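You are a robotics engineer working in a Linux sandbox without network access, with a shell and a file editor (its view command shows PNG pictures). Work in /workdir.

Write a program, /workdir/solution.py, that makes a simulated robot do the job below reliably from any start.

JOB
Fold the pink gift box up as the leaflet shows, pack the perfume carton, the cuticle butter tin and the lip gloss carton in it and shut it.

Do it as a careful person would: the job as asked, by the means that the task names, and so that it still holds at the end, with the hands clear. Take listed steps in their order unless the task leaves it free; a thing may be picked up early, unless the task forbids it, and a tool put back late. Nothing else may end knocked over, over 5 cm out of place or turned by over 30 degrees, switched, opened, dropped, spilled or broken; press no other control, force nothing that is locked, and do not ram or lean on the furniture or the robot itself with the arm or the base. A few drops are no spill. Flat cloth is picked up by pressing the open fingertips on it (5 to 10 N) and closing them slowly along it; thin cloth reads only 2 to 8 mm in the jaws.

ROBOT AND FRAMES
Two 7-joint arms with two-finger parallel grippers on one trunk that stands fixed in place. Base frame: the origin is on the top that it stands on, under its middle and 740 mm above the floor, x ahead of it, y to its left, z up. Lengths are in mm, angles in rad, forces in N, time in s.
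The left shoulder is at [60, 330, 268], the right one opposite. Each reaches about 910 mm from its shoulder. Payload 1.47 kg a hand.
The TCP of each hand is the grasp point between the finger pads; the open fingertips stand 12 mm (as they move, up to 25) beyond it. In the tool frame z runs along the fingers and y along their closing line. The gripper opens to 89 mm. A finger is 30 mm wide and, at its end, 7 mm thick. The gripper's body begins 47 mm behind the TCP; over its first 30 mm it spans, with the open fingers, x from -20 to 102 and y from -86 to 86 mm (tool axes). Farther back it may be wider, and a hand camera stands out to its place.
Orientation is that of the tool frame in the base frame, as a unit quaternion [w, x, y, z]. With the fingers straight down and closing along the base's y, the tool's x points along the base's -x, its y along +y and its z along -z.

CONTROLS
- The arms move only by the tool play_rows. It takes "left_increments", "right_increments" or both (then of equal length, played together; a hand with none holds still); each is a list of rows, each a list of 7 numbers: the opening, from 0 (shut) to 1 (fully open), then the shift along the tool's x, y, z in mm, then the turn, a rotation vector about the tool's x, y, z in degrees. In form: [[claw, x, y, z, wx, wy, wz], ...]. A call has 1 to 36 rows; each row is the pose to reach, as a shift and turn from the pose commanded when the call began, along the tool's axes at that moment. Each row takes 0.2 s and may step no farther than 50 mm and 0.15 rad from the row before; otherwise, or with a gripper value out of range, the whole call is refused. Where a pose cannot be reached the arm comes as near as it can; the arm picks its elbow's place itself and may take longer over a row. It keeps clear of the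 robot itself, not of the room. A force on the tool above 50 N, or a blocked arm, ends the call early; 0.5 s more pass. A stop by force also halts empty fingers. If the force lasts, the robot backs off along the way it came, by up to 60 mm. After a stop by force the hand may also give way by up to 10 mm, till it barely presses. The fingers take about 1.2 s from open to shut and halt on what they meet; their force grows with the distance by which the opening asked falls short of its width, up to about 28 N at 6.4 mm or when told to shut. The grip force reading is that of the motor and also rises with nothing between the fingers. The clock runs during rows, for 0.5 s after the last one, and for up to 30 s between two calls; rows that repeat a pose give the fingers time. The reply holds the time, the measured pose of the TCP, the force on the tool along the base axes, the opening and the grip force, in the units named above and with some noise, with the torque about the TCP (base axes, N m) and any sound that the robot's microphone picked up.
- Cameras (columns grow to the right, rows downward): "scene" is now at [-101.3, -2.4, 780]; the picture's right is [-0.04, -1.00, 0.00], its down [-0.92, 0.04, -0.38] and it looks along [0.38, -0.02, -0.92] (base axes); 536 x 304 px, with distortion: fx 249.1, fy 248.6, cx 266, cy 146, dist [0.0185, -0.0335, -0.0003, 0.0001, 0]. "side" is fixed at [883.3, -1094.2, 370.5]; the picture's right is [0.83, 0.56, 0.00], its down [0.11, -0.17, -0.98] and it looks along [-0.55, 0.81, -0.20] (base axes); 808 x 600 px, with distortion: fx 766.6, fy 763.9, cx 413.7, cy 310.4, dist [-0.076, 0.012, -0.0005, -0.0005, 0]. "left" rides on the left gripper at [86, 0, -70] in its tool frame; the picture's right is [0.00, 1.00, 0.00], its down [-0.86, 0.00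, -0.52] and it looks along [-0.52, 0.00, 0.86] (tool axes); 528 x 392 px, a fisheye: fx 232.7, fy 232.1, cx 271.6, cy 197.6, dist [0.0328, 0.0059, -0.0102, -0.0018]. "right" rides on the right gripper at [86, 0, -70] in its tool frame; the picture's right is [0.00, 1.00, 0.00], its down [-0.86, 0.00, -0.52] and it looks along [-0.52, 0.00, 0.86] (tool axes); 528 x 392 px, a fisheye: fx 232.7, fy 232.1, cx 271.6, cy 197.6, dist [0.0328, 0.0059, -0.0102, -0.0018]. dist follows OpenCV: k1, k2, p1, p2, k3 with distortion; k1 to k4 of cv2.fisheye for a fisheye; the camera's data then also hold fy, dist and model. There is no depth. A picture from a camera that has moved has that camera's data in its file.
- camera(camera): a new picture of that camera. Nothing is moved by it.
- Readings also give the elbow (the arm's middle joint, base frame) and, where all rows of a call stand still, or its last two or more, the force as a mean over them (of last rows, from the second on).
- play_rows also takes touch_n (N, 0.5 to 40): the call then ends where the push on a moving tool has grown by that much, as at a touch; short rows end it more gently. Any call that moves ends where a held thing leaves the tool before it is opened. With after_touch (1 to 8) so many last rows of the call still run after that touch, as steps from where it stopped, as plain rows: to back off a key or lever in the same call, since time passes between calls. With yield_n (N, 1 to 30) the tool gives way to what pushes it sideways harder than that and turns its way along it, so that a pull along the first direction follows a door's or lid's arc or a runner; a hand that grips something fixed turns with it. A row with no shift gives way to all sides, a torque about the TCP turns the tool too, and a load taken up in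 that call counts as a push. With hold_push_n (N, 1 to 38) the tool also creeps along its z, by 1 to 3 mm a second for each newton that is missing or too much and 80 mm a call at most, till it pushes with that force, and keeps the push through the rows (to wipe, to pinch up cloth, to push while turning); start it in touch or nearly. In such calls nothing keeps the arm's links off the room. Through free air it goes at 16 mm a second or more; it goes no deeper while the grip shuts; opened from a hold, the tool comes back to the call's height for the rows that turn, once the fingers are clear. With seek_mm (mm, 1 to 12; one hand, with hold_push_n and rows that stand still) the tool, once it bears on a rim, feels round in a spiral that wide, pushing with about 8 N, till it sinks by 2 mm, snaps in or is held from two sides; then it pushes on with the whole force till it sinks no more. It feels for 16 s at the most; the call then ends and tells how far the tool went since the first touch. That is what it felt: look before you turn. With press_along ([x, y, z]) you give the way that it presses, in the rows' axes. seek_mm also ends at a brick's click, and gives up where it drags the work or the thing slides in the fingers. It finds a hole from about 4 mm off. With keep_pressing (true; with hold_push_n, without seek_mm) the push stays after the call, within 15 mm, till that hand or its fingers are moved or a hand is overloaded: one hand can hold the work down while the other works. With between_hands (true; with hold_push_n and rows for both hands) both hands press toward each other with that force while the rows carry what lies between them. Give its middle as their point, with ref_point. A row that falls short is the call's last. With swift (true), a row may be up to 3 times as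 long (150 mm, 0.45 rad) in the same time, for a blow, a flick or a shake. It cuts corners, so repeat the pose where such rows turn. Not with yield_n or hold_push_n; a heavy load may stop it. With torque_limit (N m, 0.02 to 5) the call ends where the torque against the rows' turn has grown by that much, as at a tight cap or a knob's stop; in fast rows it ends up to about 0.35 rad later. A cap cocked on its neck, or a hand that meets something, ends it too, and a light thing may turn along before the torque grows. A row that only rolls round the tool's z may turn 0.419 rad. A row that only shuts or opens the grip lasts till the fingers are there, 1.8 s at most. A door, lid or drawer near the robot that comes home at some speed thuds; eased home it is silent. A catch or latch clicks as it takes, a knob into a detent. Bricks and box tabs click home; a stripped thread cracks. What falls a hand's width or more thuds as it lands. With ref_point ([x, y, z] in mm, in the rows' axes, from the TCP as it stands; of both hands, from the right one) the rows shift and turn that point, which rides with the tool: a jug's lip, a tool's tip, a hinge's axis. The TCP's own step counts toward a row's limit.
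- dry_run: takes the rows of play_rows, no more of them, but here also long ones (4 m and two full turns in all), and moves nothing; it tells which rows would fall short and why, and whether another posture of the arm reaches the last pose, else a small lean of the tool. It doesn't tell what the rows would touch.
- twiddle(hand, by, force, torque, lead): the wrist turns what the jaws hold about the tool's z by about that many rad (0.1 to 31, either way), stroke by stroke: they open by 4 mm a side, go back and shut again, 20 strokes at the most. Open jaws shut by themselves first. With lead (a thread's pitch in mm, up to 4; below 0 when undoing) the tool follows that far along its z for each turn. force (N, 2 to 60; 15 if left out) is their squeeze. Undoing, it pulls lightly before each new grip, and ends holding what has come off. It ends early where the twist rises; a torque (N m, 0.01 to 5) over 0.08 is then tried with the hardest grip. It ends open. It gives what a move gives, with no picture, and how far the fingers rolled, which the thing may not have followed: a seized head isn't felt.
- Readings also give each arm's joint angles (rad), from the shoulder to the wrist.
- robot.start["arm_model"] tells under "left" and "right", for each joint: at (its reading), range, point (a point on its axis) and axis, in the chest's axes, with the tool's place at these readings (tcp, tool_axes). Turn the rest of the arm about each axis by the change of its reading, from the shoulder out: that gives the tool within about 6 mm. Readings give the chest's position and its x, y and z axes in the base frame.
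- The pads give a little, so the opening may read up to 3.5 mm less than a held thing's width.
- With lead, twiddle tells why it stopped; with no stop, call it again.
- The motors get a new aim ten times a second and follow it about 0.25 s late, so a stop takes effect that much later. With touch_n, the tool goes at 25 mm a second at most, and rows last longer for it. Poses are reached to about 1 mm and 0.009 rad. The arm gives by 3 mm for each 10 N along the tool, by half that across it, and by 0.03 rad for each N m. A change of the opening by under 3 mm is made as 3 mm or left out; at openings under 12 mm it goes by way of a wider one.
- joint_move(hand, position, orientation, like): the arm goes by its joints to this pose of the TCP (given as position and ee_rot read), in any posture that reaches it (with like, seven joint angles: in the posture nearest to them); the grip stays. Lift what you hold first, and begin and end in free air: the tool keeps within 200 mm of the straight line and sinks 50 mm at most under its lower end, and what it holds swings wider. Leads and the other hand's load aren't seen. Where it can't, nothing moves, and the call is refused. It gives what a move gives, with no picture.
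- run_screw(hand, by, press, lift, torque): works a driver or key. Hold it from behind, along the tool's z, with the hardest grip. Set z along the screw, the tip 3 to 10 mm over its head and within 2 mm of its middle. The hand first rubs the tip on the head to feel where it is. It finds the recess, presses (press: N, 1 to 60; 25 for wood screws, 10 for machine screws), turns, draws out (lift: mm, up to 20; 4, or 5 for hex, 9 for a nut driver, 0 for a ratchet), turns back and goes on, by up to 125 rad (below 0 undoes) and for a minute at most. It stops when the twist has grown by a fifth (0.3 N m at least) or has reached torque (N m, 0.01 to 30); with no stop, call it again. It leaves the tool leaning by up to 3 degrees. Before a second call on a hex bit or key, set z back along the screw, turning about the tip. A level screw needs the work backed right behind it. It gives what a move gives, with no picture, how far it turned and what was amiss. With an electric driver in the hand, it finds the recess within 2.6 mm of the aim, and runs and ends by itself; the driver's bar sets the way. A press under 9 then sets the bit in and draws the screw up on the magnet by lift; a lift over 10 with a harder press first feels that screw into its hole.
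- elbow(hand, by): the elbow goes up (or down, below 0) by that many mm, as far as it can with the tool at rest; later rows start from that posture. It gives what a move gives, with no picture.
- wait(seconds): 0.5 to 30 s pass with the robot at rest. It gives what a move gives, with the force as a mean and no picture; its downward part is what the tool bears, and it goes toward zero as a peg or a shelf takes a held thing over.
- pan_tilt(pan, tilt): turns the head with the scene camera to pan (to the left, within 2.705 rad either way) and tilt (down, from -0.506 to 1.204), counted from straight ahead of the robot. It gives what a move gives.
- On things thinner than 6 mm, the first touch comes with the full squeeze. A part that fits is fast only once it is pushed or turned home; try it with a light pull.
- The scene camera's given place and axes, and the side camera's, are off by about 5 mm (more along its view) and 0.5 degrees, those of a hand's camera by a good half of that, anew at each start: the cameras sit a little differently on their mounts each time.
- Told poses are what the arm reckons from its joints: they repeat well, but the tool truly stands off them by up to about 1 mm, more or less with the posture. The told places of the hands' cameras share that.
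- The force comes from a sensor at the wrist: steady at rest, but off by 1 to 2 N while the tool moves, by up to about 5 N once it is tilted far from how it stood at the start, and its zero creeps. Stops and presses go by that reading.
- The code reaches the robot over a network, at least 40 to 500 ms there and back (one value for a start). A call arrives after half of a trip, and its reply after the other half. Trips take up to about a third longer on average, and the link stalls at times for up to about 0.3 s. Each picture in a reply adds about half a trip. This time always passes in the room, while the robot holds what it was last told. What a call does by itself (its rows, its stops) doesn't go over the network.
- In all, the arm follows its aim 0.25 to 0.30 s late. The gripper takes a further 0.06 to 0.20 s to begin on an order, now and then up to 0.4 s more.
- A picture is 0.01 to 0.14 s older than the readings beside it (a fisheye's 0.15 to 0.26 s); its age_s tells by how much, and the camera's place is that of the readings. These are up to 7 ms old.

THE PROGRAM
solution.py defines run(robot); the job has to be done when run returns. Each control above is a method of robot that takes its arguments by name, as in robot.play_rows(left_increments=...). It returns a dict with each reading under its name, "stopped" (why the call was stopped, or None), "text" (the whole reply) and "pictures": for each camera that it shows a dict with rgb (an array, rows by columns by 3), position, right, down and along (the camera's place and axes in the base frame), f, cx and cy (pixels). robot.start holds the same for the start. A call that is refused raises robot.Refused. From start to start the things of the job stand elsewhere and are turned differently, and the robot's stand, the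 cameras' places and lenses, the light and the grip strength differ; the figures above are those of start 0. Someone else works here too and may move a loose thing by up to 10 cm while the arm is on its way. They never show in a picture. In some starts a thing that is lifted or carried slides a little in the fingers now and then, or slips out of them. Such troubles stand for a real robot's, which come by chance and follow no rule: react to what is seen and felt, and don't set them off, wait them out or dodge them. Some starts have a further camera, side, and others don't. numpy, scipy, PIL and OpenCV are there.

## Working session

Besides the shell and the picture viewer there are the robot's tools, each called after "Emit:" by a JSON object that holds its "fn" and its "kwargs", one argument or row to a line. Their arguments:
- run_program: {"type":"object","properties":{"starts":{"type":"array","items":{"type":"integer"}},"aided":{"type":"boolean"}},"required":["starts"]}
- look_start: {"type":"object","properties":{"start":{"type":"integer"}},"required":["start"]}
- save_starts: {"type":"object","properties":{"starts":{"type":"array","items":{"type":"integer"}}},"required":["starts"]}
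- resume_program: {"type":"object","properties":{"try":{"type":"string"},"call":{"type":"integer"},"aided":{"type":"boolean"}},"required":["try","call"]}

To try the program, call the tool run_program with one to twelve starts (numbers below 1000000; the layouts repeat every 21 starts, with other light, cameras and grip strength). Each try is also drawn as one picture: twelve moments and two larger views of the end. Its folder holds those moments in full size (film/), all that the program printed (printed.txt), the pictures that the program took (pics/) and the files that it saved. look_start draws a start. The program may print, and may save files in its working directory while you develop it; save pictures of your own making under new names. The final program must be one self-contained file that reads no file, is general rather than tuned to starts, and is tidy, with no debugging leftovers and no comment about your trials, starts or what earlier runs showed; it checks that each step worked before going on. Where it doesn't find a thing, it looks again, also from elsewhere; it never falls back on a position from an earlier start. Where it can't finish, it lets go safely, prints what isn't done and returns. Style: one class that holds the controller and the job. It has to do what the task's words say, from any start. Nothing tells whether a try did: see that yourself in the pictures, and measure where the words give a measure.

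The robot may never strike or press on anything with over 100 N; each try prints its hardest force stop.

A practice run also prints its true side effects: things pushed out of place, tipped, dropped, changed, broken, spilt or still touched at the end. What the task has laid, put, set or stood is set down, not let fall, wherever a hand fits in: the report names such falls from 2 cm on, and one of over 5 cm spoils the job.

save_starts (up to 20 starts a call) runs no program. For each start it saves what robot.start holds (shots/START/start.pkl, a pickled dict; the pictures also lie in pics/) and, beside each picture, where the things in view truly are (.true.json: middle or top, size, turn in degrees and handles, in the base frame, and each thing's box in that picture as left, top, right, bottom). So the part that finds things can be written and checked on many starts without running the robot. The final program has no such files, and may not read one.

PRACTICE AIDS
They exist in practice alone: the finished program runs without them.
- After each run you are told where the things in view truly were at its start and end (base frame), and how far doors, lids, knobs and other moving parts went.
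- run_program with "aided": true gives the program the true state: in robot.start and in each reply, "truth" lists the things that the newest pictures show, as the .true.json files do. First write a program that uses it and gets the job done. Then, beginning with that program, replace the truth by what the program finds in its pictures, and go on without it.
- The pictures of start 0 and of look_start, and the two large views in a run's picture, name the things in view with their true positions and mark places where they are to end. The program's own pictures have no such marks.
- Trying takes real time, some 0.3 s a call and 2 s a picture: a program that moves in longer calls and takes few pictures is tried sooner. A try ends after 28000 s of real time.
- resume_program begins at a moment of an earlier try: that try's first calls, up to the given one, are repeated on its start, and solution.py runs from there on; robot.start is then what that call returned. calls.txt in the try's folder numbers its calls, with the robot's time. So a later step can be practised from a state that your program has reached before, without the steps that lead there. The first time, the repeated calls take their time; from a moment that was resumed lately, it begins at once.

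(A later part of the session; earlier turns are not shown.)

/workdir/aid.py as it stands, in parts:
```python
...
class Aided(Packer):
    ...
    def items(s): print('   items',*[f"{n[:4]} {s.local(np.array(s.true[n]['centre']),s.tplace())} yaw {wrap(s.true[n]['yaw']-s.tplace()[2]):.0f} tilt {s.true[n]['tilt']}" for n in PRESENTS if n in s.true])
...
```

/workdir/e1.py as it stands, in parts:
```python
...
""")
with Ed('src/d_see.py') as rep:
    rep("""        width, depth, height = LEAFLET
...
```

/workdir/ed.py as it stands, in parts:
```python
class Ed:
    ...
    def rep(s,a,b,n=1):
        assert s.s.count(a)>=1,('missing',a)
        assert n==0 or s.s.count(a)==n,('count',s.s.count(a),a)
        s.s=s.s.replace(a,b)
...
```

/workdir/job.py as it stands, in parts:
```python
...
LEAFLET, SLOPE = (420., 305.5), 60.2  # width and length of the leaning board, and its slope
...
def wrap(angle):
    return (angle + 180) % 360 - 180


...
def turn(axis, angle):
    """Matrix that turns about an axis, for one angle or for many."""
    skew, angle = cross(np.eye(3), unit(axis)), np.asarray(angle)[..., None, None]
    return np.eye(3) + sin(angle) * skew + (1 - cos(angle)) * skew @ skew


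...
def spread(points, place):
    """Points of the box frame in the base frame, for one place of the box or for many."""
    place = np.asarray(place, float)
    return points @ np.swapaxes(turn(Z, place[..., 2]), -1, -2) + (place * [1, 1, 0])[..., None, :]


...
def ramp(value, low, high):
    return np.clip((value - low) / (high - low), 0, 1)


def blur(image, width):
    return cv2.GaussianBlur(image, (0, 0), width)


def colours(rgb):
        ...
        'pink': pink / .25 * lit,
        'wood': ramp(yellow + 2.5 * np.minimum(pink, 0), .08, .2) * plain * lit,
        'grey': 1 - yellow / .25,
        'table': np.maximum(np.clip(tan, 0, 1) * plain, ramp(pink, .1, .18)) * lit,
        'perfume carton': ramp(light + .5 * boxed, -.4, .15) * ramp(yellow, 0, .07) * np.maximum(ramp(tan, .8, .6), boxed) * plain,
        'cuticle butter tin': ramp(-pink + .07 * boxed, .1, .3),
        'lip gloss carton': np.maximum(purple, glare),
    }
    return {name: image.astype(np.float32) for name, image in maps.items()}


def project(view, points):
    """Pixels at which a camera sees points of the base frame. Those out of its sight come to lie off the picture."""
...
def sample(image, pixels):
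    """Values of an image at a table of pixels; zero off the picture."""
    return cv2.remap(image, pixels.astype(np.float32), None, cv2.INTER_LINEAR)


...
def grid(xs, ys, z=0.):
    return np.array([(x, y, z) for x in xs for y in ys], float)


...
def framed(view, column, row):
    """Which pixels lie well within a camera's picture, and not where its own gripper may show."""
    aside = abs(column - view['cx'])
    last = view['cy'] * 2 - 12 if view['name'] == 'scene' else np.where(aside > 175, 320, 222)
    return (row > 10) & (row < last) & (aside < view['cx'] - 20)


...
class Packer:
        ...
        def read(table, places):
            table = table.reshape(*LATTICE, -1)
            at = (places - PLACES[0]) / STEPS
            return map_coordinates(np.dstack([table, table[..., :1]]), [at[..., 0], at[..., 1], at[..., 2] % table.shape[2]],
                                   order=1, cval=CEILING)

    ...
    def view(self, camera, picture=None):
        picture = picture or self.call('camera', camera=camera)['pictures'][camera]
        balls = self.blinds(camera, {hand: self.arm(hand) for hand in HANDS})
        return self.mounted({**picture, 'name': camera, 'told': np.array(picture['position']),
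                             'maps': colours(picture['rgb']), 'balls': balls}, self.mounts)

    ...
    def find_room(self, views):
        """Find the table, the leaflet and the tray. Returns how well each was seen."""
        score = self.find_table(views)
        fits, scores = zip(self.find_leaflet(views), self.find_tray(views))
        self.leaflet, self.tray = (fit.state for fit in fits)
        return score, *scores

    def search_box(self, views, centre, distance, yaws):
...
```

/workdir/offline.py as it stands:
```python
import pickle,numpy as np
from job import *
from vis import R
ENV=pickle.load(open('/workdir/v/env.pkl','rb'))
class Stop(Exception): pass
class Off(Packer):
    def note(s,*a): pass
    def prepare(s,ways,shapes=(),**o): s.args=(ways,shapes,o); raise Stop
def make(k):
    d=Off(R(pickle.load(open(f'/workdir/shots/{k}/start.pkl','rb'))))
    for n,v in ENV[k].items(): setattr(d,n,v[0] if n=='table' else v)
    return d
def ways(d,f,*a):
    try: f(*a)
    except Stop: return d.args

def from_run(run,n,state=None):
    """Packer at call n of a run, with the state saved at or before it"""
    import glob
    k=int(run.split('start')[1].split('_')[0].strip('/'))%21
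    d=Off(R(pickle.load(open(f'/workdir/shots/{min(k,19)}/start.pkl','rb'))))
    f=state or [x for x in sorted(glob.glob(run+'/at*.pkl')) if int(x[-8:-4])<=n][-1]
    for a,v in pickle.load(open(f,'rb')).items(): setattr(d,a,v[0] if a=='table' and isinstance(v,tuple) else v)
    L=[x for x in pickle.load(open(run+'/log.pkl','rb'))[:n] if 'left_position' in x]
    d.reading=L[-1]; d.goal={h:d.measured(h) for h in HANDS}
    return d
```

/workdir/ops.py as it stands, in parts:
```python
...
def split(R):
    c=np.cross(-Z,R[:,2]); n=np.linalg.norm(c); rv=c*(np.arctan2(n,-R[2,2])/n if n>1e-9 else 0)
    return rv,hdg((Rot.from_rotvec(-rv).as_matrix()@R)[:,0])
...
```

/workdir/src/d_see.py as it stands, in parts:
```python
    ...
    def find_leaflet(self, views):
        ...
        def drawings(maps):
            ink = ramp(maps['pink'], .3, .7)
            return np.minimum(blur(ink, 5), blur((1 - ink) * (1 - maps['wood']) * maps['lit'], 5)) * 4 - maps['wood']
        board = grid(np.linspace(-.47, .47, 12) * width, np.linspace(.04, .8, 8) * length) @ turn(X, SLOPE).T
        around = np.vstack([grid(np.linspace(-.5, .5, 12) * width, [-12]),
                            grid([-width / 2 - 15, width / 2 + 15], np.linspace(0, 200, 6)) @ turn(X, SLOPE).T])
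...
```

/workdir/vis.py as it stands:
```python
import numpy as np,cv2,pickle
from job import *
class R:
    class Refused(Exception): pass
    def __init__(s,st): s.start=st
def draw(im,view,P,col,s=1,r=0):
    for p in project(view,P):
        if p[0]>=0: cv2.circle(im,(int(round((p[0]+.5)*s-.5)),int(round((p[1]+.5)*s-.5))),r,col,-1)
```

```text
truly, at the start (base frame, mm): pink gift box middle [103.0, -153.0, 2.0], turned -92.0 degrees; perfume carton middle [155.0, -503.0, 13.0], turned 95.0 degrees; pink gift box inside top [107.0, -153.0, 3.0], turned -92.0 degrees; cuticle butter tin middle [235.0, -496.0, 13.0], turned 95.0 degrees; lip gloss carton middle [85.0, -510.0, 13.0], turned 95.0 degrees; gift box leaflet middle [486.0, -153.0, 133.0], turned -90.0 degrees; pink gift box tuck flap middle [352.0, -162.0, 2.0], turned to -0.0 degrees (shut 90.0, open 0.0); pink gift box left lid wing middle [276.0, -54.0, 2.0], turned to 0.0 degrees (shut 90.0, open 0.0); present tray middle [165.0, -502.0, 5.0], turned 95.0 degrees; pink gift box lid middle [272.0, -159.0, 2.0], turned to -0.0 degrees (shut 90.0, open 0.0); pink gift box right lid wing middle [268.0, -264.0, 2.0], turned to 0.0 degrees (shut 90.0, open 0.0); pink gift box left back ear middle [191.0, -42.0, 2.0], turned to 0.0 degrees (shut 90.0, open 0.0); pink gift box back wall middle [188.0, -156.0, 2.0], turned to -0.0 degrees (shut 90.0, open 0.0); pink gift box right inner wall middle [95.0, -347.0, 2.0], turned to 0.0 degrees (shut 90.0, open 0.0); pink gift box right wall top middle [97.0, -312.0, 2.0], turned to 0.0 degrees (shut 90.0, open 0.0); pink gift box right back ear middle [183.0, -269.0, 2.0], turned to 0.0 degrees (shut 90.0, open 0.0)
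truly, at the end (base frame, mm): pink gift box middle [301.0, -199.0, 2.0], turned 90.0 degrees; perfume carton middle [293.0, -138.0, 12.0], turned 178.0 degrees; pink gift box inside top [297.0, -199.0, 3.0], turned 90.0 degrees; cuticle butter tin middle [281.0, -198.0, 12.0], turned -159.0 degrees; lip gloss carton middle [298.0, -252.0, 12.0], turned -179.0 degrees; pink gift box left wall top middle [301.0, -289.0, 64.0], turned to 91.5 degrees (shut 90.0, open 0.0); pink gift box left front ear middle [332.0, -289.0, 32.0], turned to 89.5 degrees (shut 90.0, open 0.0); pink gift box left lid wing middle [300.0, -281.0, 39.0], turned to 90.0 degrees (shut 90.0, open 0.0); pink gift box lid middle [301.0, -199.0, 62.0], turned to 91.2 degrees (shut 90.0, open 0.0); pink gift box left inner wall middle [301.0, -285.0, 33.0], turned to 87.9 degrees (shut 90.0, open 0.0); pink gift box left outer wall middle [301.0, -293.0, 33.0], turned to 89.6 degrees (shut 90.0, open 0.0); pink gift box front wall middle [355.0, -199.0, 33.0], turned to 89.2 degrees (shut 90.0, open 0.0); pink gift box tuck flap middle [352.0, -199.0, 32.0], turned to 88.5 degrees (shut 90.0, open 0.0); gift box leaflet middle [487.0, -152.0, 133.0], turned -90.0 degrees; pink gift box left back ear middle [272.0, -289.0, 31.0], turned to 89.5 degrees (shut 90.0, open 0.0); pink gift box back wall middle [248.0, -199.0, 33.0], turned to 91.2 degrees (shut 90.0, open 0.0)
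truly, parts that move: pink gift box tuck flap turns from 90 (shut) to 0 (open) degrees: -0 at the start, -0 to 143.6 on the way, 88.5 at the end; pink gift box left lid wing turns from 90 (shut) to 0 (open) degrees: 0 at the start, -0.1 to 152.7 on the way, 90 at the end; pink gift box lid turns from 90 (shut) to 0 (open) degrees: -0 at the start, -35.4 to 91.3 on the way, 91.2 at the end; pink gift box right lid wing turns from 90 (shut) to 0 (open) degrees: 0 at the start, -6.6 to 150.2 on the way, 89 at the end; pink gift box left back ear turns from 90 (shut) to 0 (open) degrees: 0 at the start, -4.8 to 139.8 on the way, 89.5 at the end; pink gift box back wall turns from 90 (shut) to 0 (open) degrees: -0 at the start, -0.1 to 138 on the way, 91.2 at the end; pink gift box right inner wall turns from 90 (shut) to 0 (open) degrees: 0 at the start, 0 to 109.6 on the way, 85.3 at the end; pink gift box right wall top turns from 90 (shut) to 0 (open) degrees: 0 at the start, 0 to 98 on the way, 94.1 at the end
The box is folded, packed and shut.
```

```bash
cd /workdir; cp solution.py v/solution_088.py; cat views.py t14.py; ls runs/088_start224 runs/088_start224/pics | head -80; cat runs/088_start224/calls.txt | head -70 | tr '\n' ';'
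```

```text
from offline import *
import glob,json,re
def run_views(run,d):
    """call number -> view, for all the pictures of a run"""
    L=pickle.load(open(run+'/log.pkl','rb')); calls=[l.split() for l in open(run+'/calls.txt')]
    cams=[int(c[0]) for c in calls if len(c)>3 and c[3]=='camera']
    pics=sorted((p for p in glob.glob(run+'/pics/*.json') if not p.split('/')[-1].startswith('000') and 'true' not in p),key=lambda p:int(p.split('/')[-1].split('_')[0]))
    assert len(cams)==len(pics),(len(cams),len(pics))
    def get(n):
        p=pics[cams.index(n)]; J=json.load(open(p)); J={k:np.array(v) if isinstance(v,list) else v for k,v in J.items()}
        J['rgb']=cv2.imread(p[:-4]+'png')[...,::-1].copy()
        d.reading=[x for x in L[:n] if 'left_position' in x][-1]
        return d.view(p.split('_')[-1][:-5],J)
    return cams,get
from offline import *
import glob
np.set_printoptions(precision=1,suppress=True,linewidth=200)
for f in sorted(glob.glob('runs/08[56]*/surveyviews.pkl')):
    n=int(f.split('start')[1].split('/')[0]); k=n%21
    V=pickle.load(open(f,'rb'))[:8]
    for v in V: v['maps']=colours(v['rgb'])
    d=make(k if k in ENV else 0); tl,tt=d.leaflet,d.tray; d.locked=set()
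    d.place,sc=d.search_box(V,(100,0),560,np.arange(0,360,6))
    s=d.find_room(V)
    print(n,np.round([sc,*s],2).tolist(),wrap(d.leaflet-tl),(d.tray-tt)[:2],flush=True)
runs/088_start224:
calls.txt
film
film.png
pics
printed.txt
solution.py

runs/088_start224/pics:
000_left.json
000_left.png
000_right.json
000_right.png
000_scene.json
000_scene.png
000_side.json
000_side.png
002_scene.json
002_scene.png
004_scene.json
004_scene.png
006_scene.json
006_scene.png
008_scene.json
008_scene.png
010_scene.json
010_scene.png
013_left.json
013_left.png
016_right.json
016_right.png
019_scene.json
019_scene.png
021_scene.json
021_scene.png
023_scene.json
023_scene.png
025_scene.json
025_scene.png
027_scene.json
027_scene.png
030_left.json
030_left.png
032_right.json
032_right.png
035_scene.json
035_scene.png
037_scene.json
037_scene.png
039_scene.json
039_scene.png
041_scene.json
041_scene.png
043_scene.json
043_scene.png
047_left.json
047_left.png
050_right.json
050_right.png
053_scene.json
053_scene.png
055_scene.json
055_scene.png
057_scene.json
057_scene.png
059_scene.json
059_scene.png
061_scene.json
061_scene.png
064_left.json
064_left.png
066_right.json
066_right.png
1 2.6 s pan_tilt;2 3.1 s camera;3 5.6 s pan_tilt;4 6.0 s camera;5 8.5 s pan_tilt;6 9.1 s camera;7 11.5 s pan_tilt;8 11.9 s camera;9 14.4 s pan_tilt;10 14.8 s camera;11 22.8 s play_rows;12 23.2 s camera;13 30.4 s play_rows;14 30.9 s camera;15 35.8 s pan_tilt;16 36.3 s camera;17 38.8 s pan_tilt;18 39.2 s camera;19 41.7 s pan_tilt;20 42.1 s camera;21 44.5 s pan_tilt;22 45.0 s camera;23 47.5 s pan_tilt;24 47.9 s camera;25 53.0 s play_rows;26 53.4 s camera;27 57.4 s play_rows;28 57.9 s camera;29 62.8 s pan_tilt;30 63.2 s camera;31 65.7 s pan_tilt;32 66.1 s camera;33 68.6 s pan_tilt;34 69.0 s camera;35 71.5 s pan_tilt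;36 71.9 s camera;37 74.4 s pan_tilt;38 74.8 s camera;39 79.9 s play_rows;40 81.3 s play_rows;41 81.8 s camera;42 85.8 s play_rows;43 86.2 s camera;44 91.2 s pan_tilt;45 91.6 s camera;46 94.1 s pan_tilt;47 94.5 s camera;48 97.0 s pan_tilt;49 97.4 s camera;50 99.9 s pan_tilt;51 100.3 s camera;52 102.8 s pan_tilt;53 103.2 s camera;54 109.0 s play_rows;55 109.5 s camera;56 113.5 s play_rows;57 114.0 s camera;58 115.8 s play_rows;
```

View /workdir/runs/088_start224/film.png

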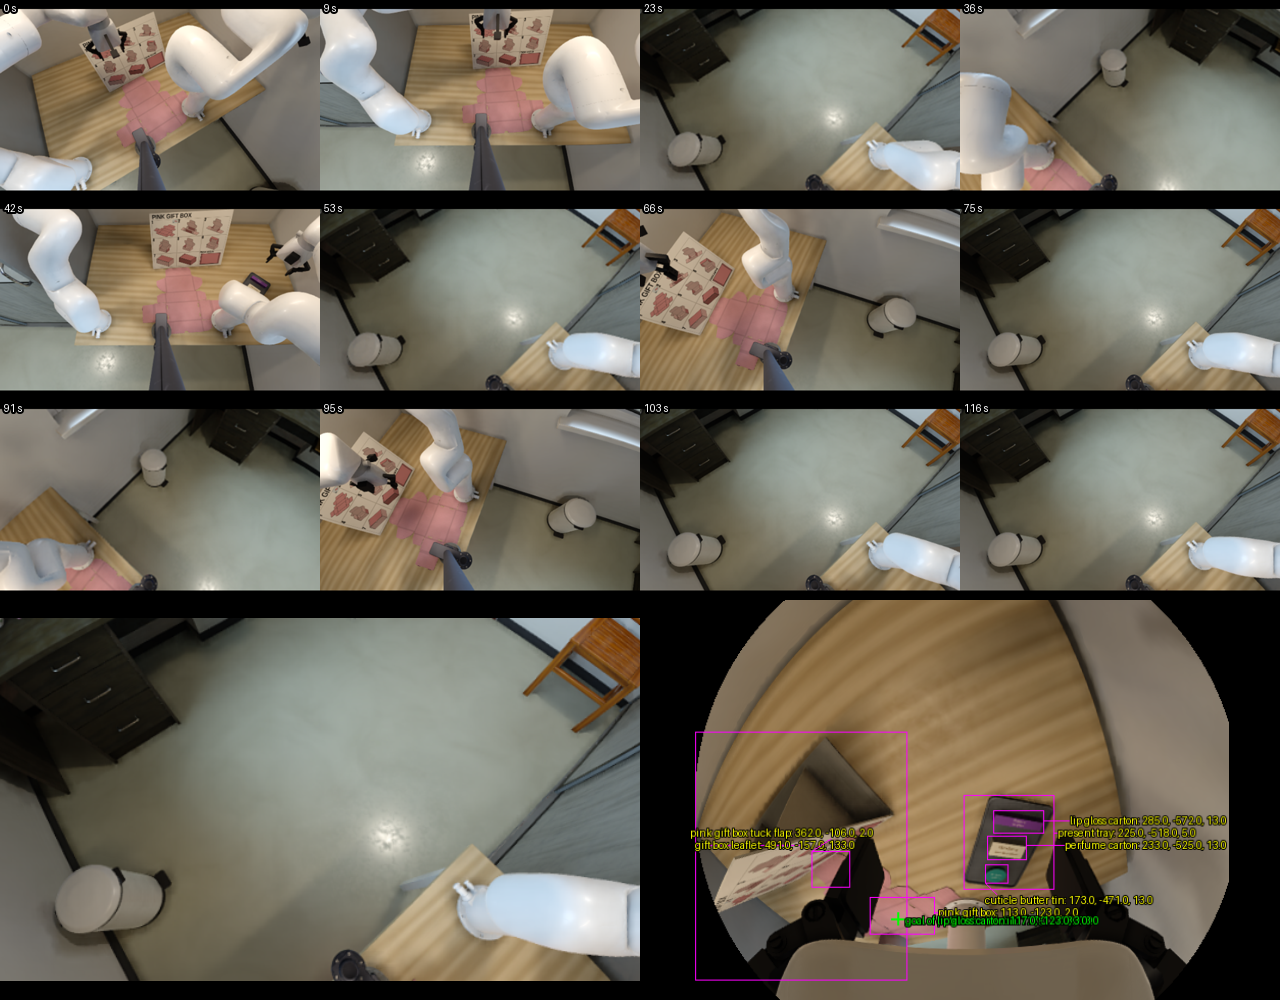

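```bash
cd /workdir; export OMP_NUM_THREADS=1; cat offline.py; cat > t20.py <<'E'
from offline import *
import glob,json,sys
np.set_printoptions(precision=1,suppress=True,linewidth=200)
def pics(run):
    out=[]
    for p in sorted((p for p in glob.glob(run+'/pics/*.json') if 'true' not in p and 'side' not in p),key=lambda p:int(p.split('/')[-1].split('_')[0])):
        J=json.load(open(p)); J={k:np.array(v) if isinstance(v,list) else v for k,v in J.items()}
        J['file']=p[:-4]+'png'; J['cam']=p.split('_')[-1][:-5]; out.append(J)
    return out
def load(d,J): return d.view(J['cam'],{**J,'rgb':cv2.imread(J['file'])[...,::-1].copy()})
if __name__=='__main__':
    d=make(2); d.locked=set(); V=[load(d,J) for J in pics('runs/088_start224')]
    for n in (8,15,22,29,31):
        d.place,sc=d.search_box(V[:n],(100,0),560,np.arange(0,360,6)); s=d.find_room(V[:n])
        print(n,np.round([sc,*s],2).tolist(),d.place,d.table,d.leaflet,d.tray,flush=True)
    rows=[]
    for k in (0,1,2,4,5,9,12):
        v=V[k]; ims=[v['rgb'][...,::-1]]+[cv2.cvtColor((np.clip(v['maps'][m],0,1)*255).astype(np.uint8),cv2.COLOR_GRAY2BGR) for m in('pink','wood','table')]
        rows.append(np.hstack([cv2.resize(i,(400,230)) for i in ims]))
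    cv2.imwrite('v/a.png',np.vstack(rows))
E
python t20.py
```

```text
import pickle,numpy as np
from job import *
from vis import R
ENV=pickle.load(open('/workdir/v/env.pkl','rb'))
class Stop(Exception): pass
class Off(Packer):
    def note(s,*a): pass
    def prepare(s,ways,shapes=(),**o): s.args=(ways,shapes,o); raise Stop
def make(k):
    d=Off(R(pickle.load(open(f'/workdir/shots/{k}/start.pkl','rb'))))
    for n,v in ENV[k].items(): setattr(d,n,v[0] if n=='table' else v)
    return d
def ways(d,f,*a):
    try: f(*a)
    except Stop: return d.args

def from_run(run,n,state=None):
    """Packer at call n of a run, with the state saved at or before it"""
    import glob
    k=int(run.split('start')[1].split('_')[0].strip('/'))%21
    d=Off(R(pickle.load(open(f'/workdir/shots/{min(k,19)}/start.pkl','rb'))))
    f=state or [x for x in sorted(glob.glob(run+'/at*.pkl')) if int(x[-8:-4])<=n][-1]
    for a,v in pickle.load(open(f,'rb')).items(): setattr(d,a,v[0] if a=='table' and isinstance(v,tuple) else v)
    L=[x for x in pickle.load(open(run+'/log.pkl','rb'))[:n] if 'left_position' in x]
    d.reading=L[-1]; d.goal={h:d.measured(h) for h in HANDS}
    return d
8 [0.9200000166893005, 0.8600000143051147, 0.3400000035762787, 2.4100000858306885] [ 108. -136.  276.] [ 336.5 -166.7  269.9] [ 392.  -162.3  273. ] [ 220.1 -520.3  137.6]
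15 [0.8999999761581421, 0.800000011920929, 0.27000001072883606, 2.430000066757202] [ 108. -128.  276.] [ 337.4 -167.7  270. ] [ 392.8 -161.8  273.4] [ 226.4 -517.8  137.7]
22 [0.9100000262260437, 0.8399999737739563, 0.3499999940395355, 2.4600000381469727] [ 108. -128.  276.] [ 338.5 -166.6  270.3] [ 394.1 -162.7  273.1] [ 227.6 -517.4  137.8]
29 [0.8999999761581421, 0.8700000047683716, 0.3799999952316284, 2.450000047683716] [ 108. -128.  276.] [ 338.9 -165.2  270.4] [ 394.5 -161.2  273.2] [ 225.3 -517.6  137.9]
31 [0.8799999952316284, 0.8799999952316284, 0.4000000059604645, 2.4700000286102295] [ 108. -128.  276.] [ 339.  -165.2  270.4] [ 394.4 -161.3  273.3] [ 225.1 -517.7  137.9]
```

View /workdir/v/a.png

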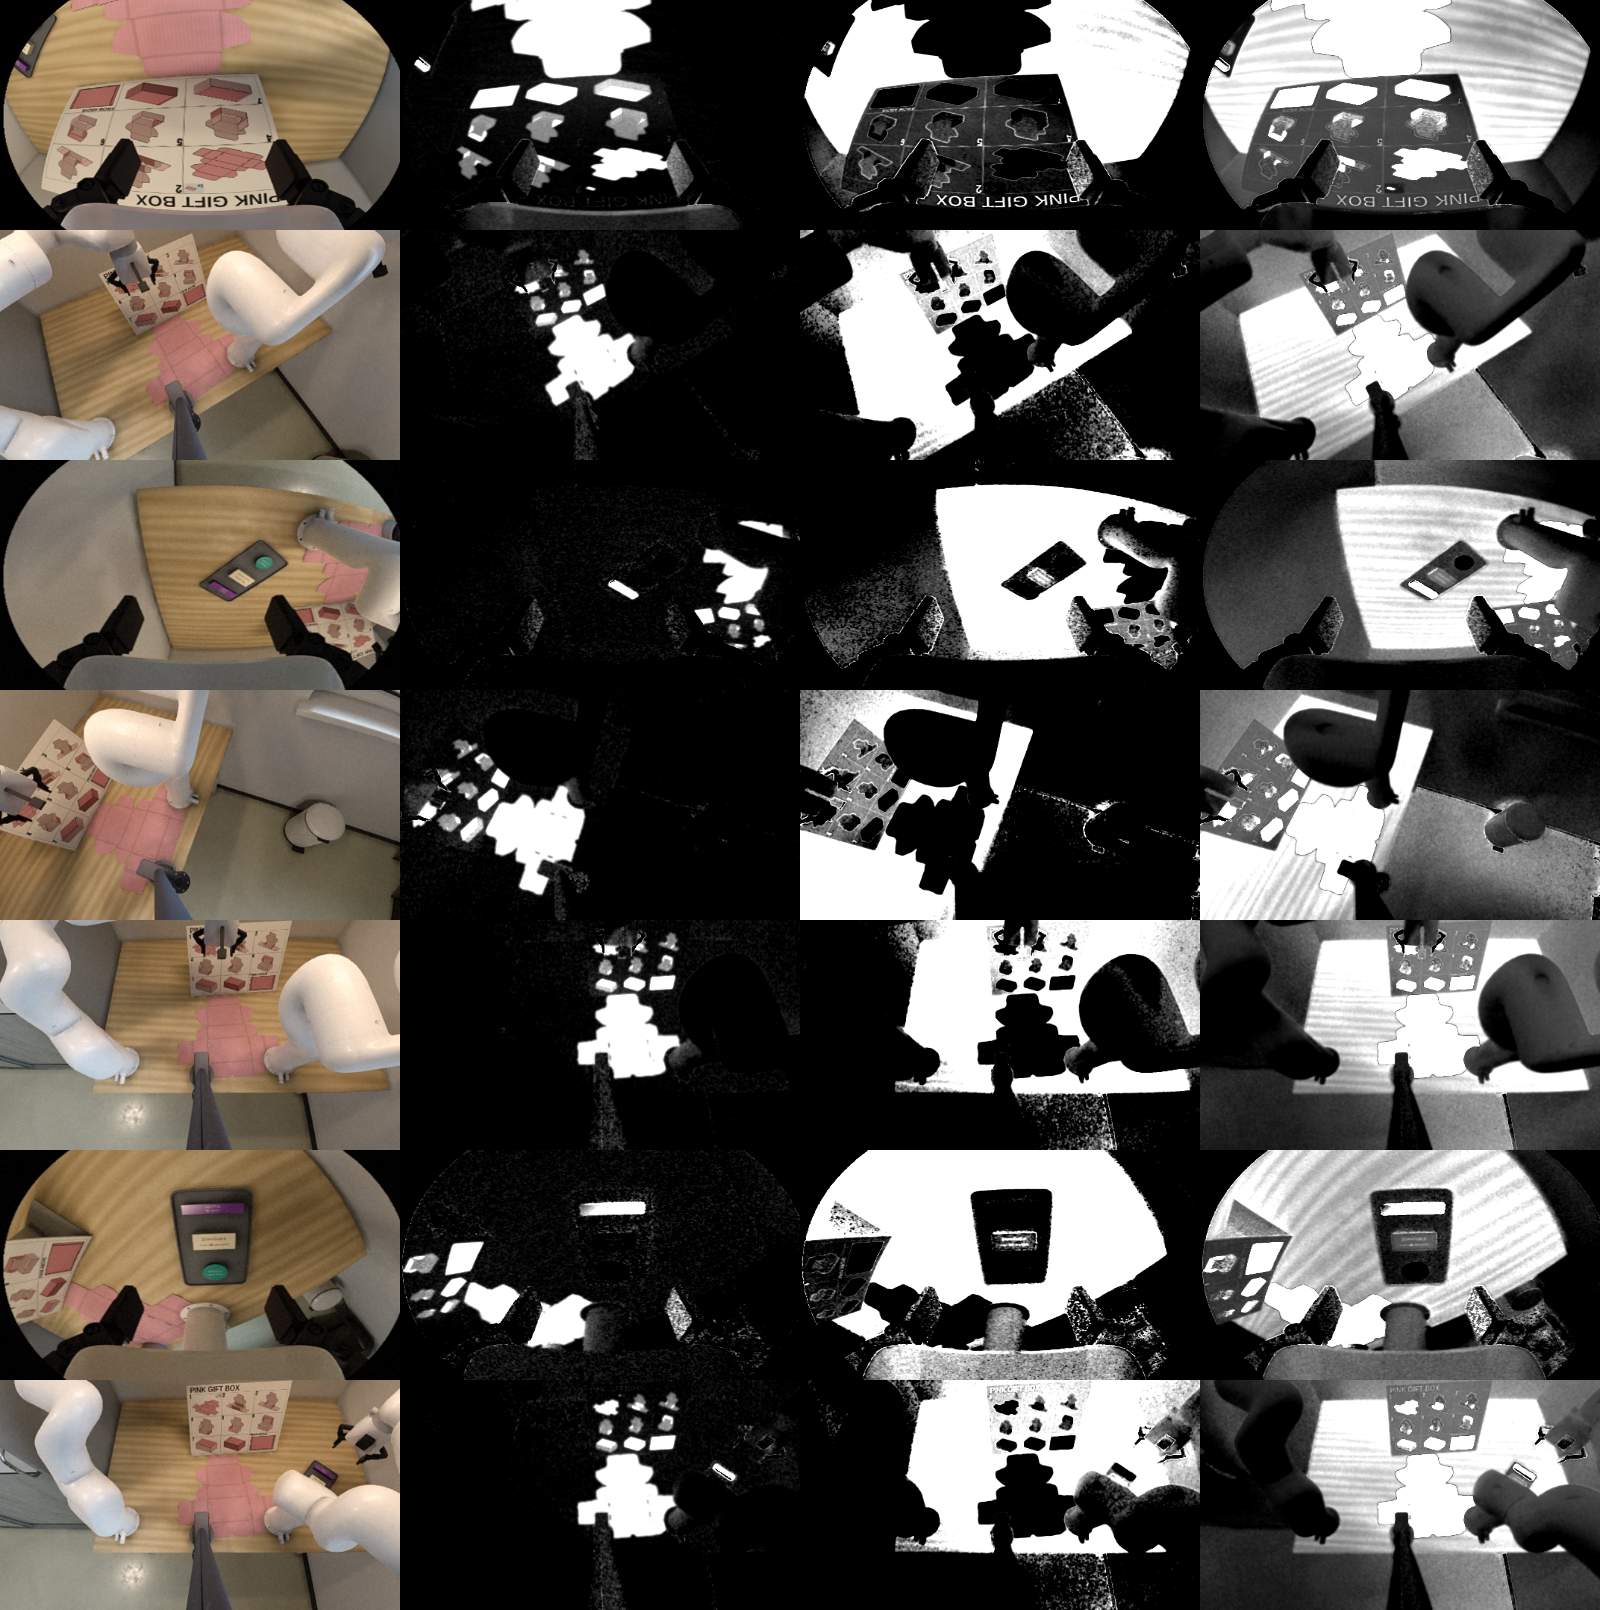

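Emit:
{"fn": "save_starts", "kwargs": {
  "starts": [300,301,302,303,304,305,306,307,308,309,310,311,312,313,314,315,316,317,318,319]
}}

```text
shots/300: start.pkl, pics/000_scene.true.json, pics/000_right.true.json, pics/000_left.true.json, pics/000_side.true.json
shots/301: start.pkl, pics/000_scene.true.json, pics/000_right.true.json, pics/000_left.true.json, pics/000_side.true.json
shots/302: start.pkl, pics/000_scene.true.json, pics/000_right.true.json, pics/000_left.true.json, pics/000_side.true.json
shots/303: start.pkl, pics/000_scene.true.json, pics/000_right.true.json, pics/000_left.true.json, pics/000_side.true.json
shots/304: start.pkl, pics/000_scene.true.json, pics/000_right.true.json, pics/000_left.true.json, pics/000_side.true.json
shots/305: start.pkl, pics/000_scene.true.json, pics/000_right.true.json, pics/000_left.true.json, pics/000_side.true.json
shots/306: start.pkl, pics/000_scene.true.json, pics/000_right.true.json, pics/000_left.true.json, pics/000_side.true.json
shots/307: start.pkl, pics/000_scene.true.json, pics/000_right.true.json, pics/000_left.true.json, pics/000_side.true.json
shots/308: start.pkl, pics/000_scene.true.json, pics/000_right.true.json, pics/000_left.true.json, pics/000_side.true.json
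shots/309: start.pkl, pics/000_scene.true.json, pics/000_right.true.json, pics/000_left.true.json, pics/000_side.true.json
shots/310: start.pkl, pics/000_scene.true.json, pics/000_right.true.json, pics/000_left.true.json, pics/000_side.true.json
shots/311: start.pkl, pics/000_scene.true.json, pics/000_right.true.json, pics/000_left.true.json, pics/000_side.true.json
shots/312: start.pkl, pics/000_scene.true.json, pics/000_right.true.json, pics/000_left.true.json, pics/000_side.true.json
shots/313: start.pkl, pics/000_scene.true.json, pics/000_right.true.json, pics/000_left.true.json, pics/000_side.true.json
shots/314: start.pkl, pics/000_scene.true.json, pics/000_right.true.json, pics/000_left.true.json, pics/000_side.true.json
shots/315: start.pkl, pics/000_scene.true.json, pics/000_right.true.json, pics/000_left.true.json, pics/000_side.true.json
shots/316: start.pkl, pics/000_scene.true.json, pics/000_right.true.json, pics/000_left.true.json, pics/000_side.true.json
shots/317: start.pkl, pics/000_scene.true.json, pics/000_right.true.json, pics/000_left.true.json, pics/000_side.true.json
shots/318: start.pkl, pics/000_scene.true.json, pics/000_right.true.json, pics/000_left.true.json, pics/000_side.true.json
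shots/319: start.pkl, pics/000_scene.true.json, pics/000_right.true.json, pics/000_left.true.json, pics/000_side.true.json
```

```bash
cd /workdir; ls shots | tr '\n' ' '; ls runs | tail -62 | tr '\n' ' '; python - <<'E'
import pickle,numpy as np
np.set_printoptions(precision=0,suppress=True)
E=pickle.load(open('v/env.pkl','rb'))
for k,v in E.items(): print(k,v)
E
```

```text
0 1 10 11 12 13 14 15 16 17 18 19 2 3 300 301 302 303 304 305 306 307 308 309 310 311 312 313 314 315 316 317 318 319 4 5 6 7 8 9 079_start42 079_start44 079_start45 079_start47 079_start50 079_start51 079_start52 079_start54 079_start55 079_start58 080_start50 081_start50 082_start7 083_start64 083_start66 083_start67 083_start69 083_start74 083_start75 083_start77 083_start78 083_start80 083_start82 083_start83 084_start18 085_start14 085_start18 085_start4 086_start100 086_start103 086_start66 086_start67 086_start69 086_start70 086_start72 086_start74 086_start81 086_start86 087_start110 087_start115 087_start116 087_start118 087_start120 087_start121 087_start122 087_start123 087_start125 087_start66 087_start72 087_start86 088_start210 088_start212 088_start216 088_start217 088_start218 088_start219 088_start221 088_start223 088_start224 088_start225 088_start228 088_start229 0 {'place': array([ 195., -210.,   90.]), 'table': (array([ -46., -133.,   90.]), (1220.0, 810.0)), 'leaflet': array([-100., -181.,   83.]), 'tray': array([241., 230.,  84.])}
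1 {'place': array([ 188., -153.,  104.]), 'table': (array([ -41., -128.,   90.]), (1220.0, 810.0)), 'leaflet': array([ -97., -140.,   91.]), 'tray': array([233., 241., -70.])}
2 {'place': array([ 100., -158.,  -94.]), 'table': (array([ 332., -167.,  270.]), (1220.0, 810.0)), 'leaflet': array([ 393., -142.,  266.]), 'tray': array([ 177., -548.,    7.])}
3 {'place': array([  98., -140.,  -87.]), 'table': (array([ 337., -166.,  270.]), (1220.0, 810.0)), 'leaflet': array([ 385., -170.,  271.]), 'tray': array([ 214., -550.,  206.])}
4 {'place': array([ 102., -144.,  -83.]), 'table': (array([ 335., -166.,  270.]), (1220.0, 810.0)), 'leaflet': array([ 393., -155.,  278.]), 'tray': array([ 212., -549.,  203.])}
5 {'place': array([ 210., -188.,  116.]), 'table': (array([ -42., -128.,   90.]), (1220.0, 810.0)), 'leaflet': array([-91., -31.,  92.]), 'tray': array([164., 190.,  -8.])}
6 {'place': array([ 144., -140.,   71.]), 'table': (array([-57.,   8.,  45.]), (1220.0, 810.0)), 'leaflet': array([-89.,  29.,  44.]), 'tray': array([434.,  50., 232.])}
7 {'place': array([  42., -169.,  -84.]), 'table': (array([ 288., -215.,  270.]), (1220.0, 810.0)), 'leaflet': array([ 343., -297.,  267.]), 'tray': array([  56., -556.,  -84.])}
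8 {'place': array([162.,  44.,  72.]), 'table': (array([-97., 116.,  90.]), (1220.0, 810.0)), 'leaflet': array([-139.,   97.,   88.]), 'tray': array([128., 495.,  19.])}
9 {'place': array([ 184., -114.,   56.]), 'table': (array([19., 76., 45.]), (1220.0, 810.0)), 'leaflet': array([-77.,  55.,  41.]), 'tray': array([496., 154.,  25.])}
10 {'place': array([ 117., -132.,   82.]), 'table': (array([-58.,   9.,  45.]), (1220.0, 810.0)), 'leaflet': array([-99.,  31.,  51.]), 'tray': array([381.,  81., 198.])}
11 {'place': array([ 103., -153.,  -92.]), 'table': (array([ 336., -172.,  270.]), (1220.0, 810.0)), 'leaflet': array([ 393., -154.,  270.]), 'tray': array([ 165., -502.,  185.])}
12 {'place': array([ 119., -155.,  -71.]), 'table': (array([ 337., -167.,  270.]), (1220.0, 810.0)), 'leaflet': array([ 369., -239.,  253.]), 'tray': array([ 108., -560.,  118.])}
13 {'place': array([ 152., -106.,  107.]), 'table': (array([-90., -79.,  90.]), (1220.0, 810.0)), 'leaflet': array([-139.,  -13.,   80.]), 'tray': array([224., 266., 270.])}
14 {'place': array([ 113., -123.,  -86.]), 'table': (array([ 343., -169.,  270.]), (1220.0, 810.0)), 'leaflet': array([ 395., -161.,  273.]), 'tray': array([ 225., -518.,  -42.])}
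15 {'place': array([ 209., -132.,  101.]), 'table': (array([ -48., -132.,   90.]), (1220.0, 810.0)), 'leaflet': array([ -96., -111.,   98.]), 'tray': array([121., 189., 180.])}
16 {'place': array([  87., -159., -102.]), 'table': (array([ 336., -170.,  270.]), (1220.0, 810.0)), 'leaflet': array([ 379., -251.,  263.]), 'tray': array([ 209., -542.,   76.])}
17 {'place': array([142.,  83., 111.]), 'table': (array([-93., 118.,  90.]), (1220.0, 810.0)), 'leaflet': array([-136.,  170.,   82.]), 'tray': array([ 85., 503., 173.])}
18 {'place': array([  55., -163.,  -84.]), 'table': (array([ 290., -223.,  270.]), (1220.0, 810.0)), 'leaflet': array([ 338., -169.,  279.]), 'tray': array([  82., -527.,   19.])}
19 {'place': array([ 112., -170.,  -91.]), 'table': (array([ 340., -166.,  270.]), (1220.0, 810.0)), 'leaflet': array([ 402., -163.,  271.]), 'tray': array([ 105., -560.,  -59.])}
```

```bash
cd /workdir; export OMP_NUM_THREADS=1; cat > t21.py <<'E'
from t20 import *
import job,inspect,time
def sets():
    seen={}
    for r in sorted(glob.glob('runs/0[78]*_start*')):
        n=int(r.split('start')[1].split('_')[0])
        c=open(r+'/calls.txt').read().split('\n')[:10]
        if len(c)==10 and all('pan_tilt' in x for x in c[::2]): seen[n]=r
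    out={n:pics(r)[:8] for n,r in seen.items()}
    return out
def truth(n): k=n%21; return ENV[k if k in ENV else 17] if k!=20 else None
if __name__=='__main__':
    S=sets(); print(len(S))
    src=inspect.getsource(job.colours).replace("    return {name","    maps.update(tan=tan,yellow=yellow,light=light)\n    return {name"); exec(src,job.__dict__)
    d=make(0); d.locked=set()
    W,Ln=LEAFLET
    white=np.vstack([grid(np.linspace(-.48,.48,40)*W,np.linspace(.03,.95,30)*Ln)@turn(X,SLOPE).T])
    S.update({n:pics(f'shots/{n}') for n in range(300,320)})
    for n,P in sorted(S.items()):
        T=truth(n)
        if not T: continue
        row=[]
        for J in P:
            v=load(d,J); m=v['maps']; pts=spread(white,T['leaflet']); px=project(v,pts); ok=framed(v,*px.T)
            if (v['position']-pts[0])@(turn(Z,T['leaflet'][2])@turn(X,SLOPE)@Z)<30 or ok.sum()<500: continue
            g=lambda k: sample(m[k],px[ok][None])[0]
            w=(abs(g('pink'))<.2)&(g('lit')>.9)
            if w.sum()>100: row.append('%s %.2f/%.2f'%(J['cam'][0],np.percentile(g('tan')[w],70),np.percentile(g('yellow')[w],70)))
        print(n,n%21,*row,flush=True)
E
python t21.py | cut -c1-120
```

```text
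Traceback (most recent call last):
  File "/workdir/t21.py", line 13, in <module>
    S=sets(); print(len(S))
  File "/workdir/t21.py", line 7, in sets
    c=open(r+'/calls.txt').read().split('\n')[:10]
      ~~~~^^^^^^^^^^^^^^^^
FileNotFoundError: [Errno 2] No such file or directory: 'runs/082_start7/calls.txt'
```

```bash
cd /workdir; export OMP_NUM_THREADS=1; sed -i "s|for r in sorted(glob.glob('runs/0\[78\]\*_start\*')):|for r in sorted(x[:-10] for x in glob.glob('runs/0[789]*_start*/calls.txt')):|" t21.py; python t21.py | cut -c1-120
```

```text
64
0 0
1 1 s 0.12/0.04 s 0.19/0.07 s 0.25/0.08 s 0.15/0.05
3 3 l 0.24/0.08 s 0.32/0.09 s 0.32/0.10 s 0.38/0.13
4 4 l 0.26/0.08 s 0.34/0.10 s 0.33/0.09 s 0.39/0.14 s 0.39/0.13
10 10 s 0.24/0.08 s 0.14/0.04 s 0.11/0.04
14 14 l 0.13/0.05 s 0.28/0.10 s 0.26/0.09 s 0.31/0.11 s 0.32/0.14
16 16 l 0.22/0.08 s 0.32/0.11 s 0.29/0.09 s 0.40/0.13
18 18 l 0.35/0.10 s 0.33/0.09 r 0.24/0.10 s 0.30/0.09 s 0.36/0.13 s 0.35/0.11
21 0 l 0.25/0.07 l 0.24/0.07
24 3 l 0.13/0.04 s 0.26/0.08 s 0.27/0.09 s 0.30/0.10
27 6 s 0.24/0.08 s 0.23/0.07 s 0.24/0.08 s 0.20/0.06 s 0.17/0.06
28 7 l 0.17/0.06 s 0.26/0.08 s 0.25/0.08 s 0.32/0.12
29 8 s 0.26/0.10 s 0.11/0.04 s 0.23/0.08 s 0.12/0.04
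31 10 s 0.25/0.09 s 0.27/0.10 s 0.20/0.07 s 0.19/0.07
33 12 l 0.18/0.06 s 0.35/0.11 s 0.34/0.11 s 0.46/0.16
36 15 s 0.28/0.13 s 0.13/0.05 s 0.22/0.09 s 0.28/0.12
42 0 s 0.11/0.04 s 0.13/0.05 s 0.16/0.06 s 0.10/0.04
44 2 l 0.06/0.02 s 0.25/0.09 s 0.24/0.08 s 0.31/0.11 s 0.36/0.13
45 3 l 0.23/0.07 s 0.34/0.10 s 0.33/0.10 s 0.39/0.13 s 0.38/0.12
47 5 s 0.26/0.11 s 0.24/0.10 s 0.28/0.11 s 0.26/0.10 s 0.21/0.08 s 0.18/0.07
50 8
51 9 s 0.31/0.13 s 0.22/0.09 s 0.17/0.07
52 10 s 0.29/0.11 s 0.26/0.10 s 0.23/0.08 s 0.16/0.06 s 0.19/0.08
54 12 l 0.03/0.01 s 0.29/0.11 s 0.31/0.10 s 0.35/0.13
55 13 s 0.09/0.03 s 0.12/0.04 s 0.20/0.06 s 0.10/0.03
58 16 l 0.26/0.09 s 0.39/0.15 s 0.35/0.13 s 0.46/0.18
64 1 s 0.20/0.07 s 0.12/0.04 s 0.17/0.05 s 0.20/0.07
66 3 l 0.16/0.05 s 0.33/0.09 s 0.28/0.09 s 0.35/0.11 s 0.36/0.11
67 4 l 0.15/0.05 s 0.27/0.09 s 0.27/0.09 s 0.29/0.11
69 6 s 0.26/0.11 s 0.22/0.10 s 0.17/0.08
70 7 l 0.27/0.10 s 0.32/0.10 s 0.30/0.10 s 0.37/0.13
72 9 s 0.31/0.15 s 0.29/0.15 s 0.26/0.13 s 0.21/0.11
74 11 l 0.16/0.06 s 0.39/0.14 s 0.38/0.14 s 0.40/0.15 s 0.38/0.14
75 12 l 0.15/0.05 s 0.30/0.10 s 0.30/0.10 s 0.42/0.16
77 14 l 0.16/0.06 s 0.31/0.12 s 0.30/0.11 s 0.32/0.12 s 0.27/0.10
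78 15 s 0.11/0.04 s 0.17/0.06 s 0.21/0.08
80 17 s 0.27/0.10 s 0.23/0.08 s 0.07/0.02
81 18 l 0.27/0.09 s 0.33/0.11 s 0.33/0.11 s 0.38/0.17
82 19 l 0.05/0.02 s 0.26/0.09 s 0.30/0.09 s 0.37/0.14
86 2 l 0.31/0.12 s 0.48/0.18 s 0.40/0.14 s 0.51/0.20 s 0.52/0.21
100 16 l 0.05/0.02 s 0.21/0.07 s 0.22/0.07 s 0.29/0.10
103 19 l 0.13/0.04 s 0.26/0.10 s 0.29/0.10 s 0.29/0.11
110 5 s 0.12/0.04 s 0.19/0.07 s 0.22/0.08 s 0.22/0.08 s 0.11/0.04
115 10 s 0.16/0.05 s 0.24/0.08 s 0.16/0.05 s 0.13/0.04 s 0.18/0.07
116 11 l 0.27/0.09 s 0.36/0.09 s 0.32/0.10 s 0.39/0.13 s 0.37/0.12
118 13 s 0.19/0.07 s 0.11/0.04 s 0.20/0.07 s 0.21/0.08 s 0.07/0.03
120 15 s 0.15/0.06 s 0.17/0.05 s 0.14/0.04
121 16 l 0.33/0.12 s 0.46/0.17 r 0.19/0.07 s 0.48/0.17 s 0.50/0.20
122 17 s 0.23/0.08 s 0.20/0.07 s 0.16/0.06
123 18 l 0.15/0.05 s 0.33/0.11 r 0.30/0.11 s 0.27/0.10 s 0.28/0.11 s 0.27/0.11
210 0 s 0.17/0.08 s 0.22/0.09 s 0.20/0.09
212 2 l 0.26/0.11 s 0.41/0.16 s 0.42/0.16 s 0.46/0.17 s 0.37/0.15
216 6 s 0.24/0.08 s 0.18/0.06 s 0.13/0.04
217 7 l 0.26/0.10 s 0.29/0.10 s 0.26/0.09 s 0.41/0.17
218 8 s 0.08/0.03 s 0.20/0.07 s 0.10/0.03
219 9 s 0.34/0.17 s 0.27/0.14 s 0.26/0.14 s 0.21/0.12
221 11 l 0.15/0.04 s 0.35/0.11 s 0.34/0.11 s 0.40/0.14 s 0.40/0.13
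223 13 s 0.11/0.04 s 0.15/0.04 s 0.13/0.05 s 0.11/0.04
224 14 l 0.29/0.11 s 0.48/0.19 s 0.41/0.15 s 0.50/0.21 s 0.57/0.24
225 15 s 0.12/0.04 s 0.20/0.06 s 0.24/0.08
228 18 l 0.17/0.06 s 0.29/0.11 r 0.32/0.12 s 0.28/0.10 s 0.29/0.11 s 0.26/0.09
229 19 l 0.39/0.12 s 0.52/0.13 s 0.49/0.13 s 0.56/0.18
300 6
301 7 l 0.14/0.04 s 0.37/0.14
302 8 s 0.29/0.13
303 9 s 0.31/0.12
304 10 s 0.20/0.07
305 11 l 0.15/0.05 s 0.23/0.08
306 12 l 0.06/0.02 s 0.18/0.07
307 13
308 14 l 0.27/0.10 s 0.36/0.12
309 15 s 0.21/0.07
310 16 l 0.20/0.07 s 0.40/0.14
311 17 s 0.22/0.07
312 18 l 0.27/0.11 s 0.38/0.17
313 19 l 0.12/0.04 s 0.30/0.11
315 0
316 1
317 2 l 0.13/0.04 s 0.27/0.09
318 3 l 0.08/0.02 s 0.24/0.08
319 4 l 0.04/0.02 s 0.29/0.11
```

```bash
cd /workdir; export OMP_NUM_THREADS=1; python - <<'E'
from ed import Ed
with Ed('src/d_see.py') as rep:
    rep("""            ink = ramp(maps['pink'], .3, .7)
            return np.minimum(blur(ink, 5), blur((1 - ink) * (1 - maps['wood']) * maps['lit'], 5)) * 4 - maps['wood']
""","""            ink = ramp(maps['pink'], .3, .7)
            wood = maps['wood'] * ramp(maps['table'], .45, .75)  # In warm light, paper has up to half of the wood's tint.
            return np.minimum(blur(ink, 5), blur((1 - ink) * (1 - wood) * maps['lit'], 5)) * 4 - wood
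""")
E
python build.py; cat > t22.py <<'E'
from t21 import *
d=make(0); d.locked=set()
for n,P in sorted(sets().items()):
    T=truth(n)
    if not T: continue
    V=[load(d,J) for J in P]
    d.place,sc=d.search_box(V,(100,0),560,np.arange(0,360,6)); s=d.find_room(V)
    print(n,n%21,' '.join('%.2f'%x for x in (sc,*s)),*(int(abs(e).max()) for e in (wrap(d.place-T['place']),wrap(d.table-T['table'][0]),wrap(d.leaflet-T['leaflet']),(d.tray-T['tray'])[:2])),end=' | ',flush=True)
E
timeout 570 python t22.py
```

```text
0 0 0.52 0.40 0.28 1.40 168 131 138 860 | 1 1 1.05 1.27 1.24 2.26 2 8 0 4 | 3 3 0.93 0.97 1.24 2.41 4 3 2 6 | 4 4 1.01 1.04 1.26 2.50 2 2 3 2 | 10 10 0.97 1.24 1.22 2.50 4 1 0 7 | 14 14 0.97 1.08 1.26 2.50 3 5 3 2 | 16 16 1.01 1.04 1.14 2.50 3 4 0 0 | 18 18 0.89 0.87 1.19 2.47 5 7 4 5 | 21 0 0.69 0.39 1.29 2.40 161 171 150 14 | 24 3 0.93 1.06 1.22 2.63 4 0 1 3 | 27 6 0.90 1.29 1.19 2.29 4 0 1 10 | 28 7 0.98 1.01 1.24 2.49 2 0 1 5 | 29 8 1.01 1.16 1.33 2.31 4 0 3 2 | 31 10 0.99 1.32 1.25 2.43 4 0 0 10 | 33 12 1.03 1.00 1.15 2.35 5 1 2 5 | 36 15 1.05 1.23 1.34 2.32 5 0 7 6 | 42 0 1.10 1.29 1.15 2.47 2 1 0 8 | 44 2 0.96 1.03 1.32 2.46 6 5 3 4 | 45 3 0.86 1.04 1.25 2.50 12 1 1 3 | 47 5 0.89 1.24 1.30 2.31 12 5 6 6 | 50 8 0.75 0.56 0.93 2.01 110 179 145 60 | 51 9 1.04 1.29 1.27 2.32 4 4 1 13 | 52 10 1.00 1.31 1.28 2.49 4 0 0 10 | 54 12 1.01 1.04 1.04 2.47 5 0 2 3 | 55 13 1.14 1.23 1.20 2.32 4 7 6 4 | 58 16 0.95 1.01 1.17 2.29 7 4 5 2 | 64 1 1.12 1.34 1.32 2.37 7 7 1 4 | 66 3 0.92 1.00 1.28 2.51 6 1 4 5 | 67 4 0.90 1.06 1.22 2.48 2 2 2 4 | 69 6 1.02 1.27 1.24 2.29 4 0 1 11 | 70 7 0.81 1.00 1.23 2.38 2 1 2 4 | 72 9 1.07 1.33 1.29 2.04 4 4 1 10 | 74 11 0.88 0.96 1.28 2.35 5 7 4 5 | 75 12 1.04 0.95 1.17 2.41 5 2 4 4 | 77 14 0.91 1.10 1.26 2.45 3 4 1 0 | 78 15 1.12 1.29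 1.30 2.35 4 2 8 7 | 80 17 0.98 1.20 1.30 2.30 5 3 3 6 | 81 18 0.90 0.94 1.22 2.39 5 7 2 2 | 82 19 1.00 1.03 1.25 2.53 4 3 11 1 | 86 2 0.93 0.99 1.21 2.31 6 5 3 3 | 100 16 1.03 1.01 1.23 2.48 3 3 6 12 | 103 19 1.00 1.06 1.24 2.53 6 3 12 1 | 110 5 1.03 1.34 1.26 2.32 4 6 7 5 | 115 10 0.92 1.22 1.15 2.39 9 0 0 9 | 116 11 0.99 0.99 1.26 2.39 5 8 4 3 | 118 13 1.10 1.19 1.26 2.11 4 6 4 3 | 120 15 1.02 1.30 1.14 2.38 4 1 8 4 | 121 16 0.89 0.81 1.30 2.19 13 2 6 6 | 122 17 0.98 1.23 1.22 2.44 3 3 3 3 | 123 18 0.91 1.03 1.21 2.36 3 4 2 1 | 210 0 1.09 1.27 1.32 2.47 2 2 0 7 | 212 2 0.92 1.04 1.29 2.29 6 4 1 5 | 216 6 0.91 1.24 1.20 2.41 4 0 3 10 | 217 7 0.88 1.01 1.21 2.37 7 1 1 4 | 218 8 1.12 1.23 1.31 2.38 4 0 3 5 | 219 9 0.91 1.15 1.35 2.10 12 5 1 13 | 221 11 0.93 0.89 1.21 2.40 7 10 5 5 | 223 13 1.07 1.16 1.21 2.07 4 8 4 3 | 224 14 0.92 0.86 1.14 2.41 13 5 3 4 | 225 15 1.12 1.27 1.27 2.23 5 3 9 6 | 228 18 0.88 1.00 1.24 2.46 5 9 2 4 | 229 19 0.94 0.87 1.15 2.47 6 2 12 7 | 
```

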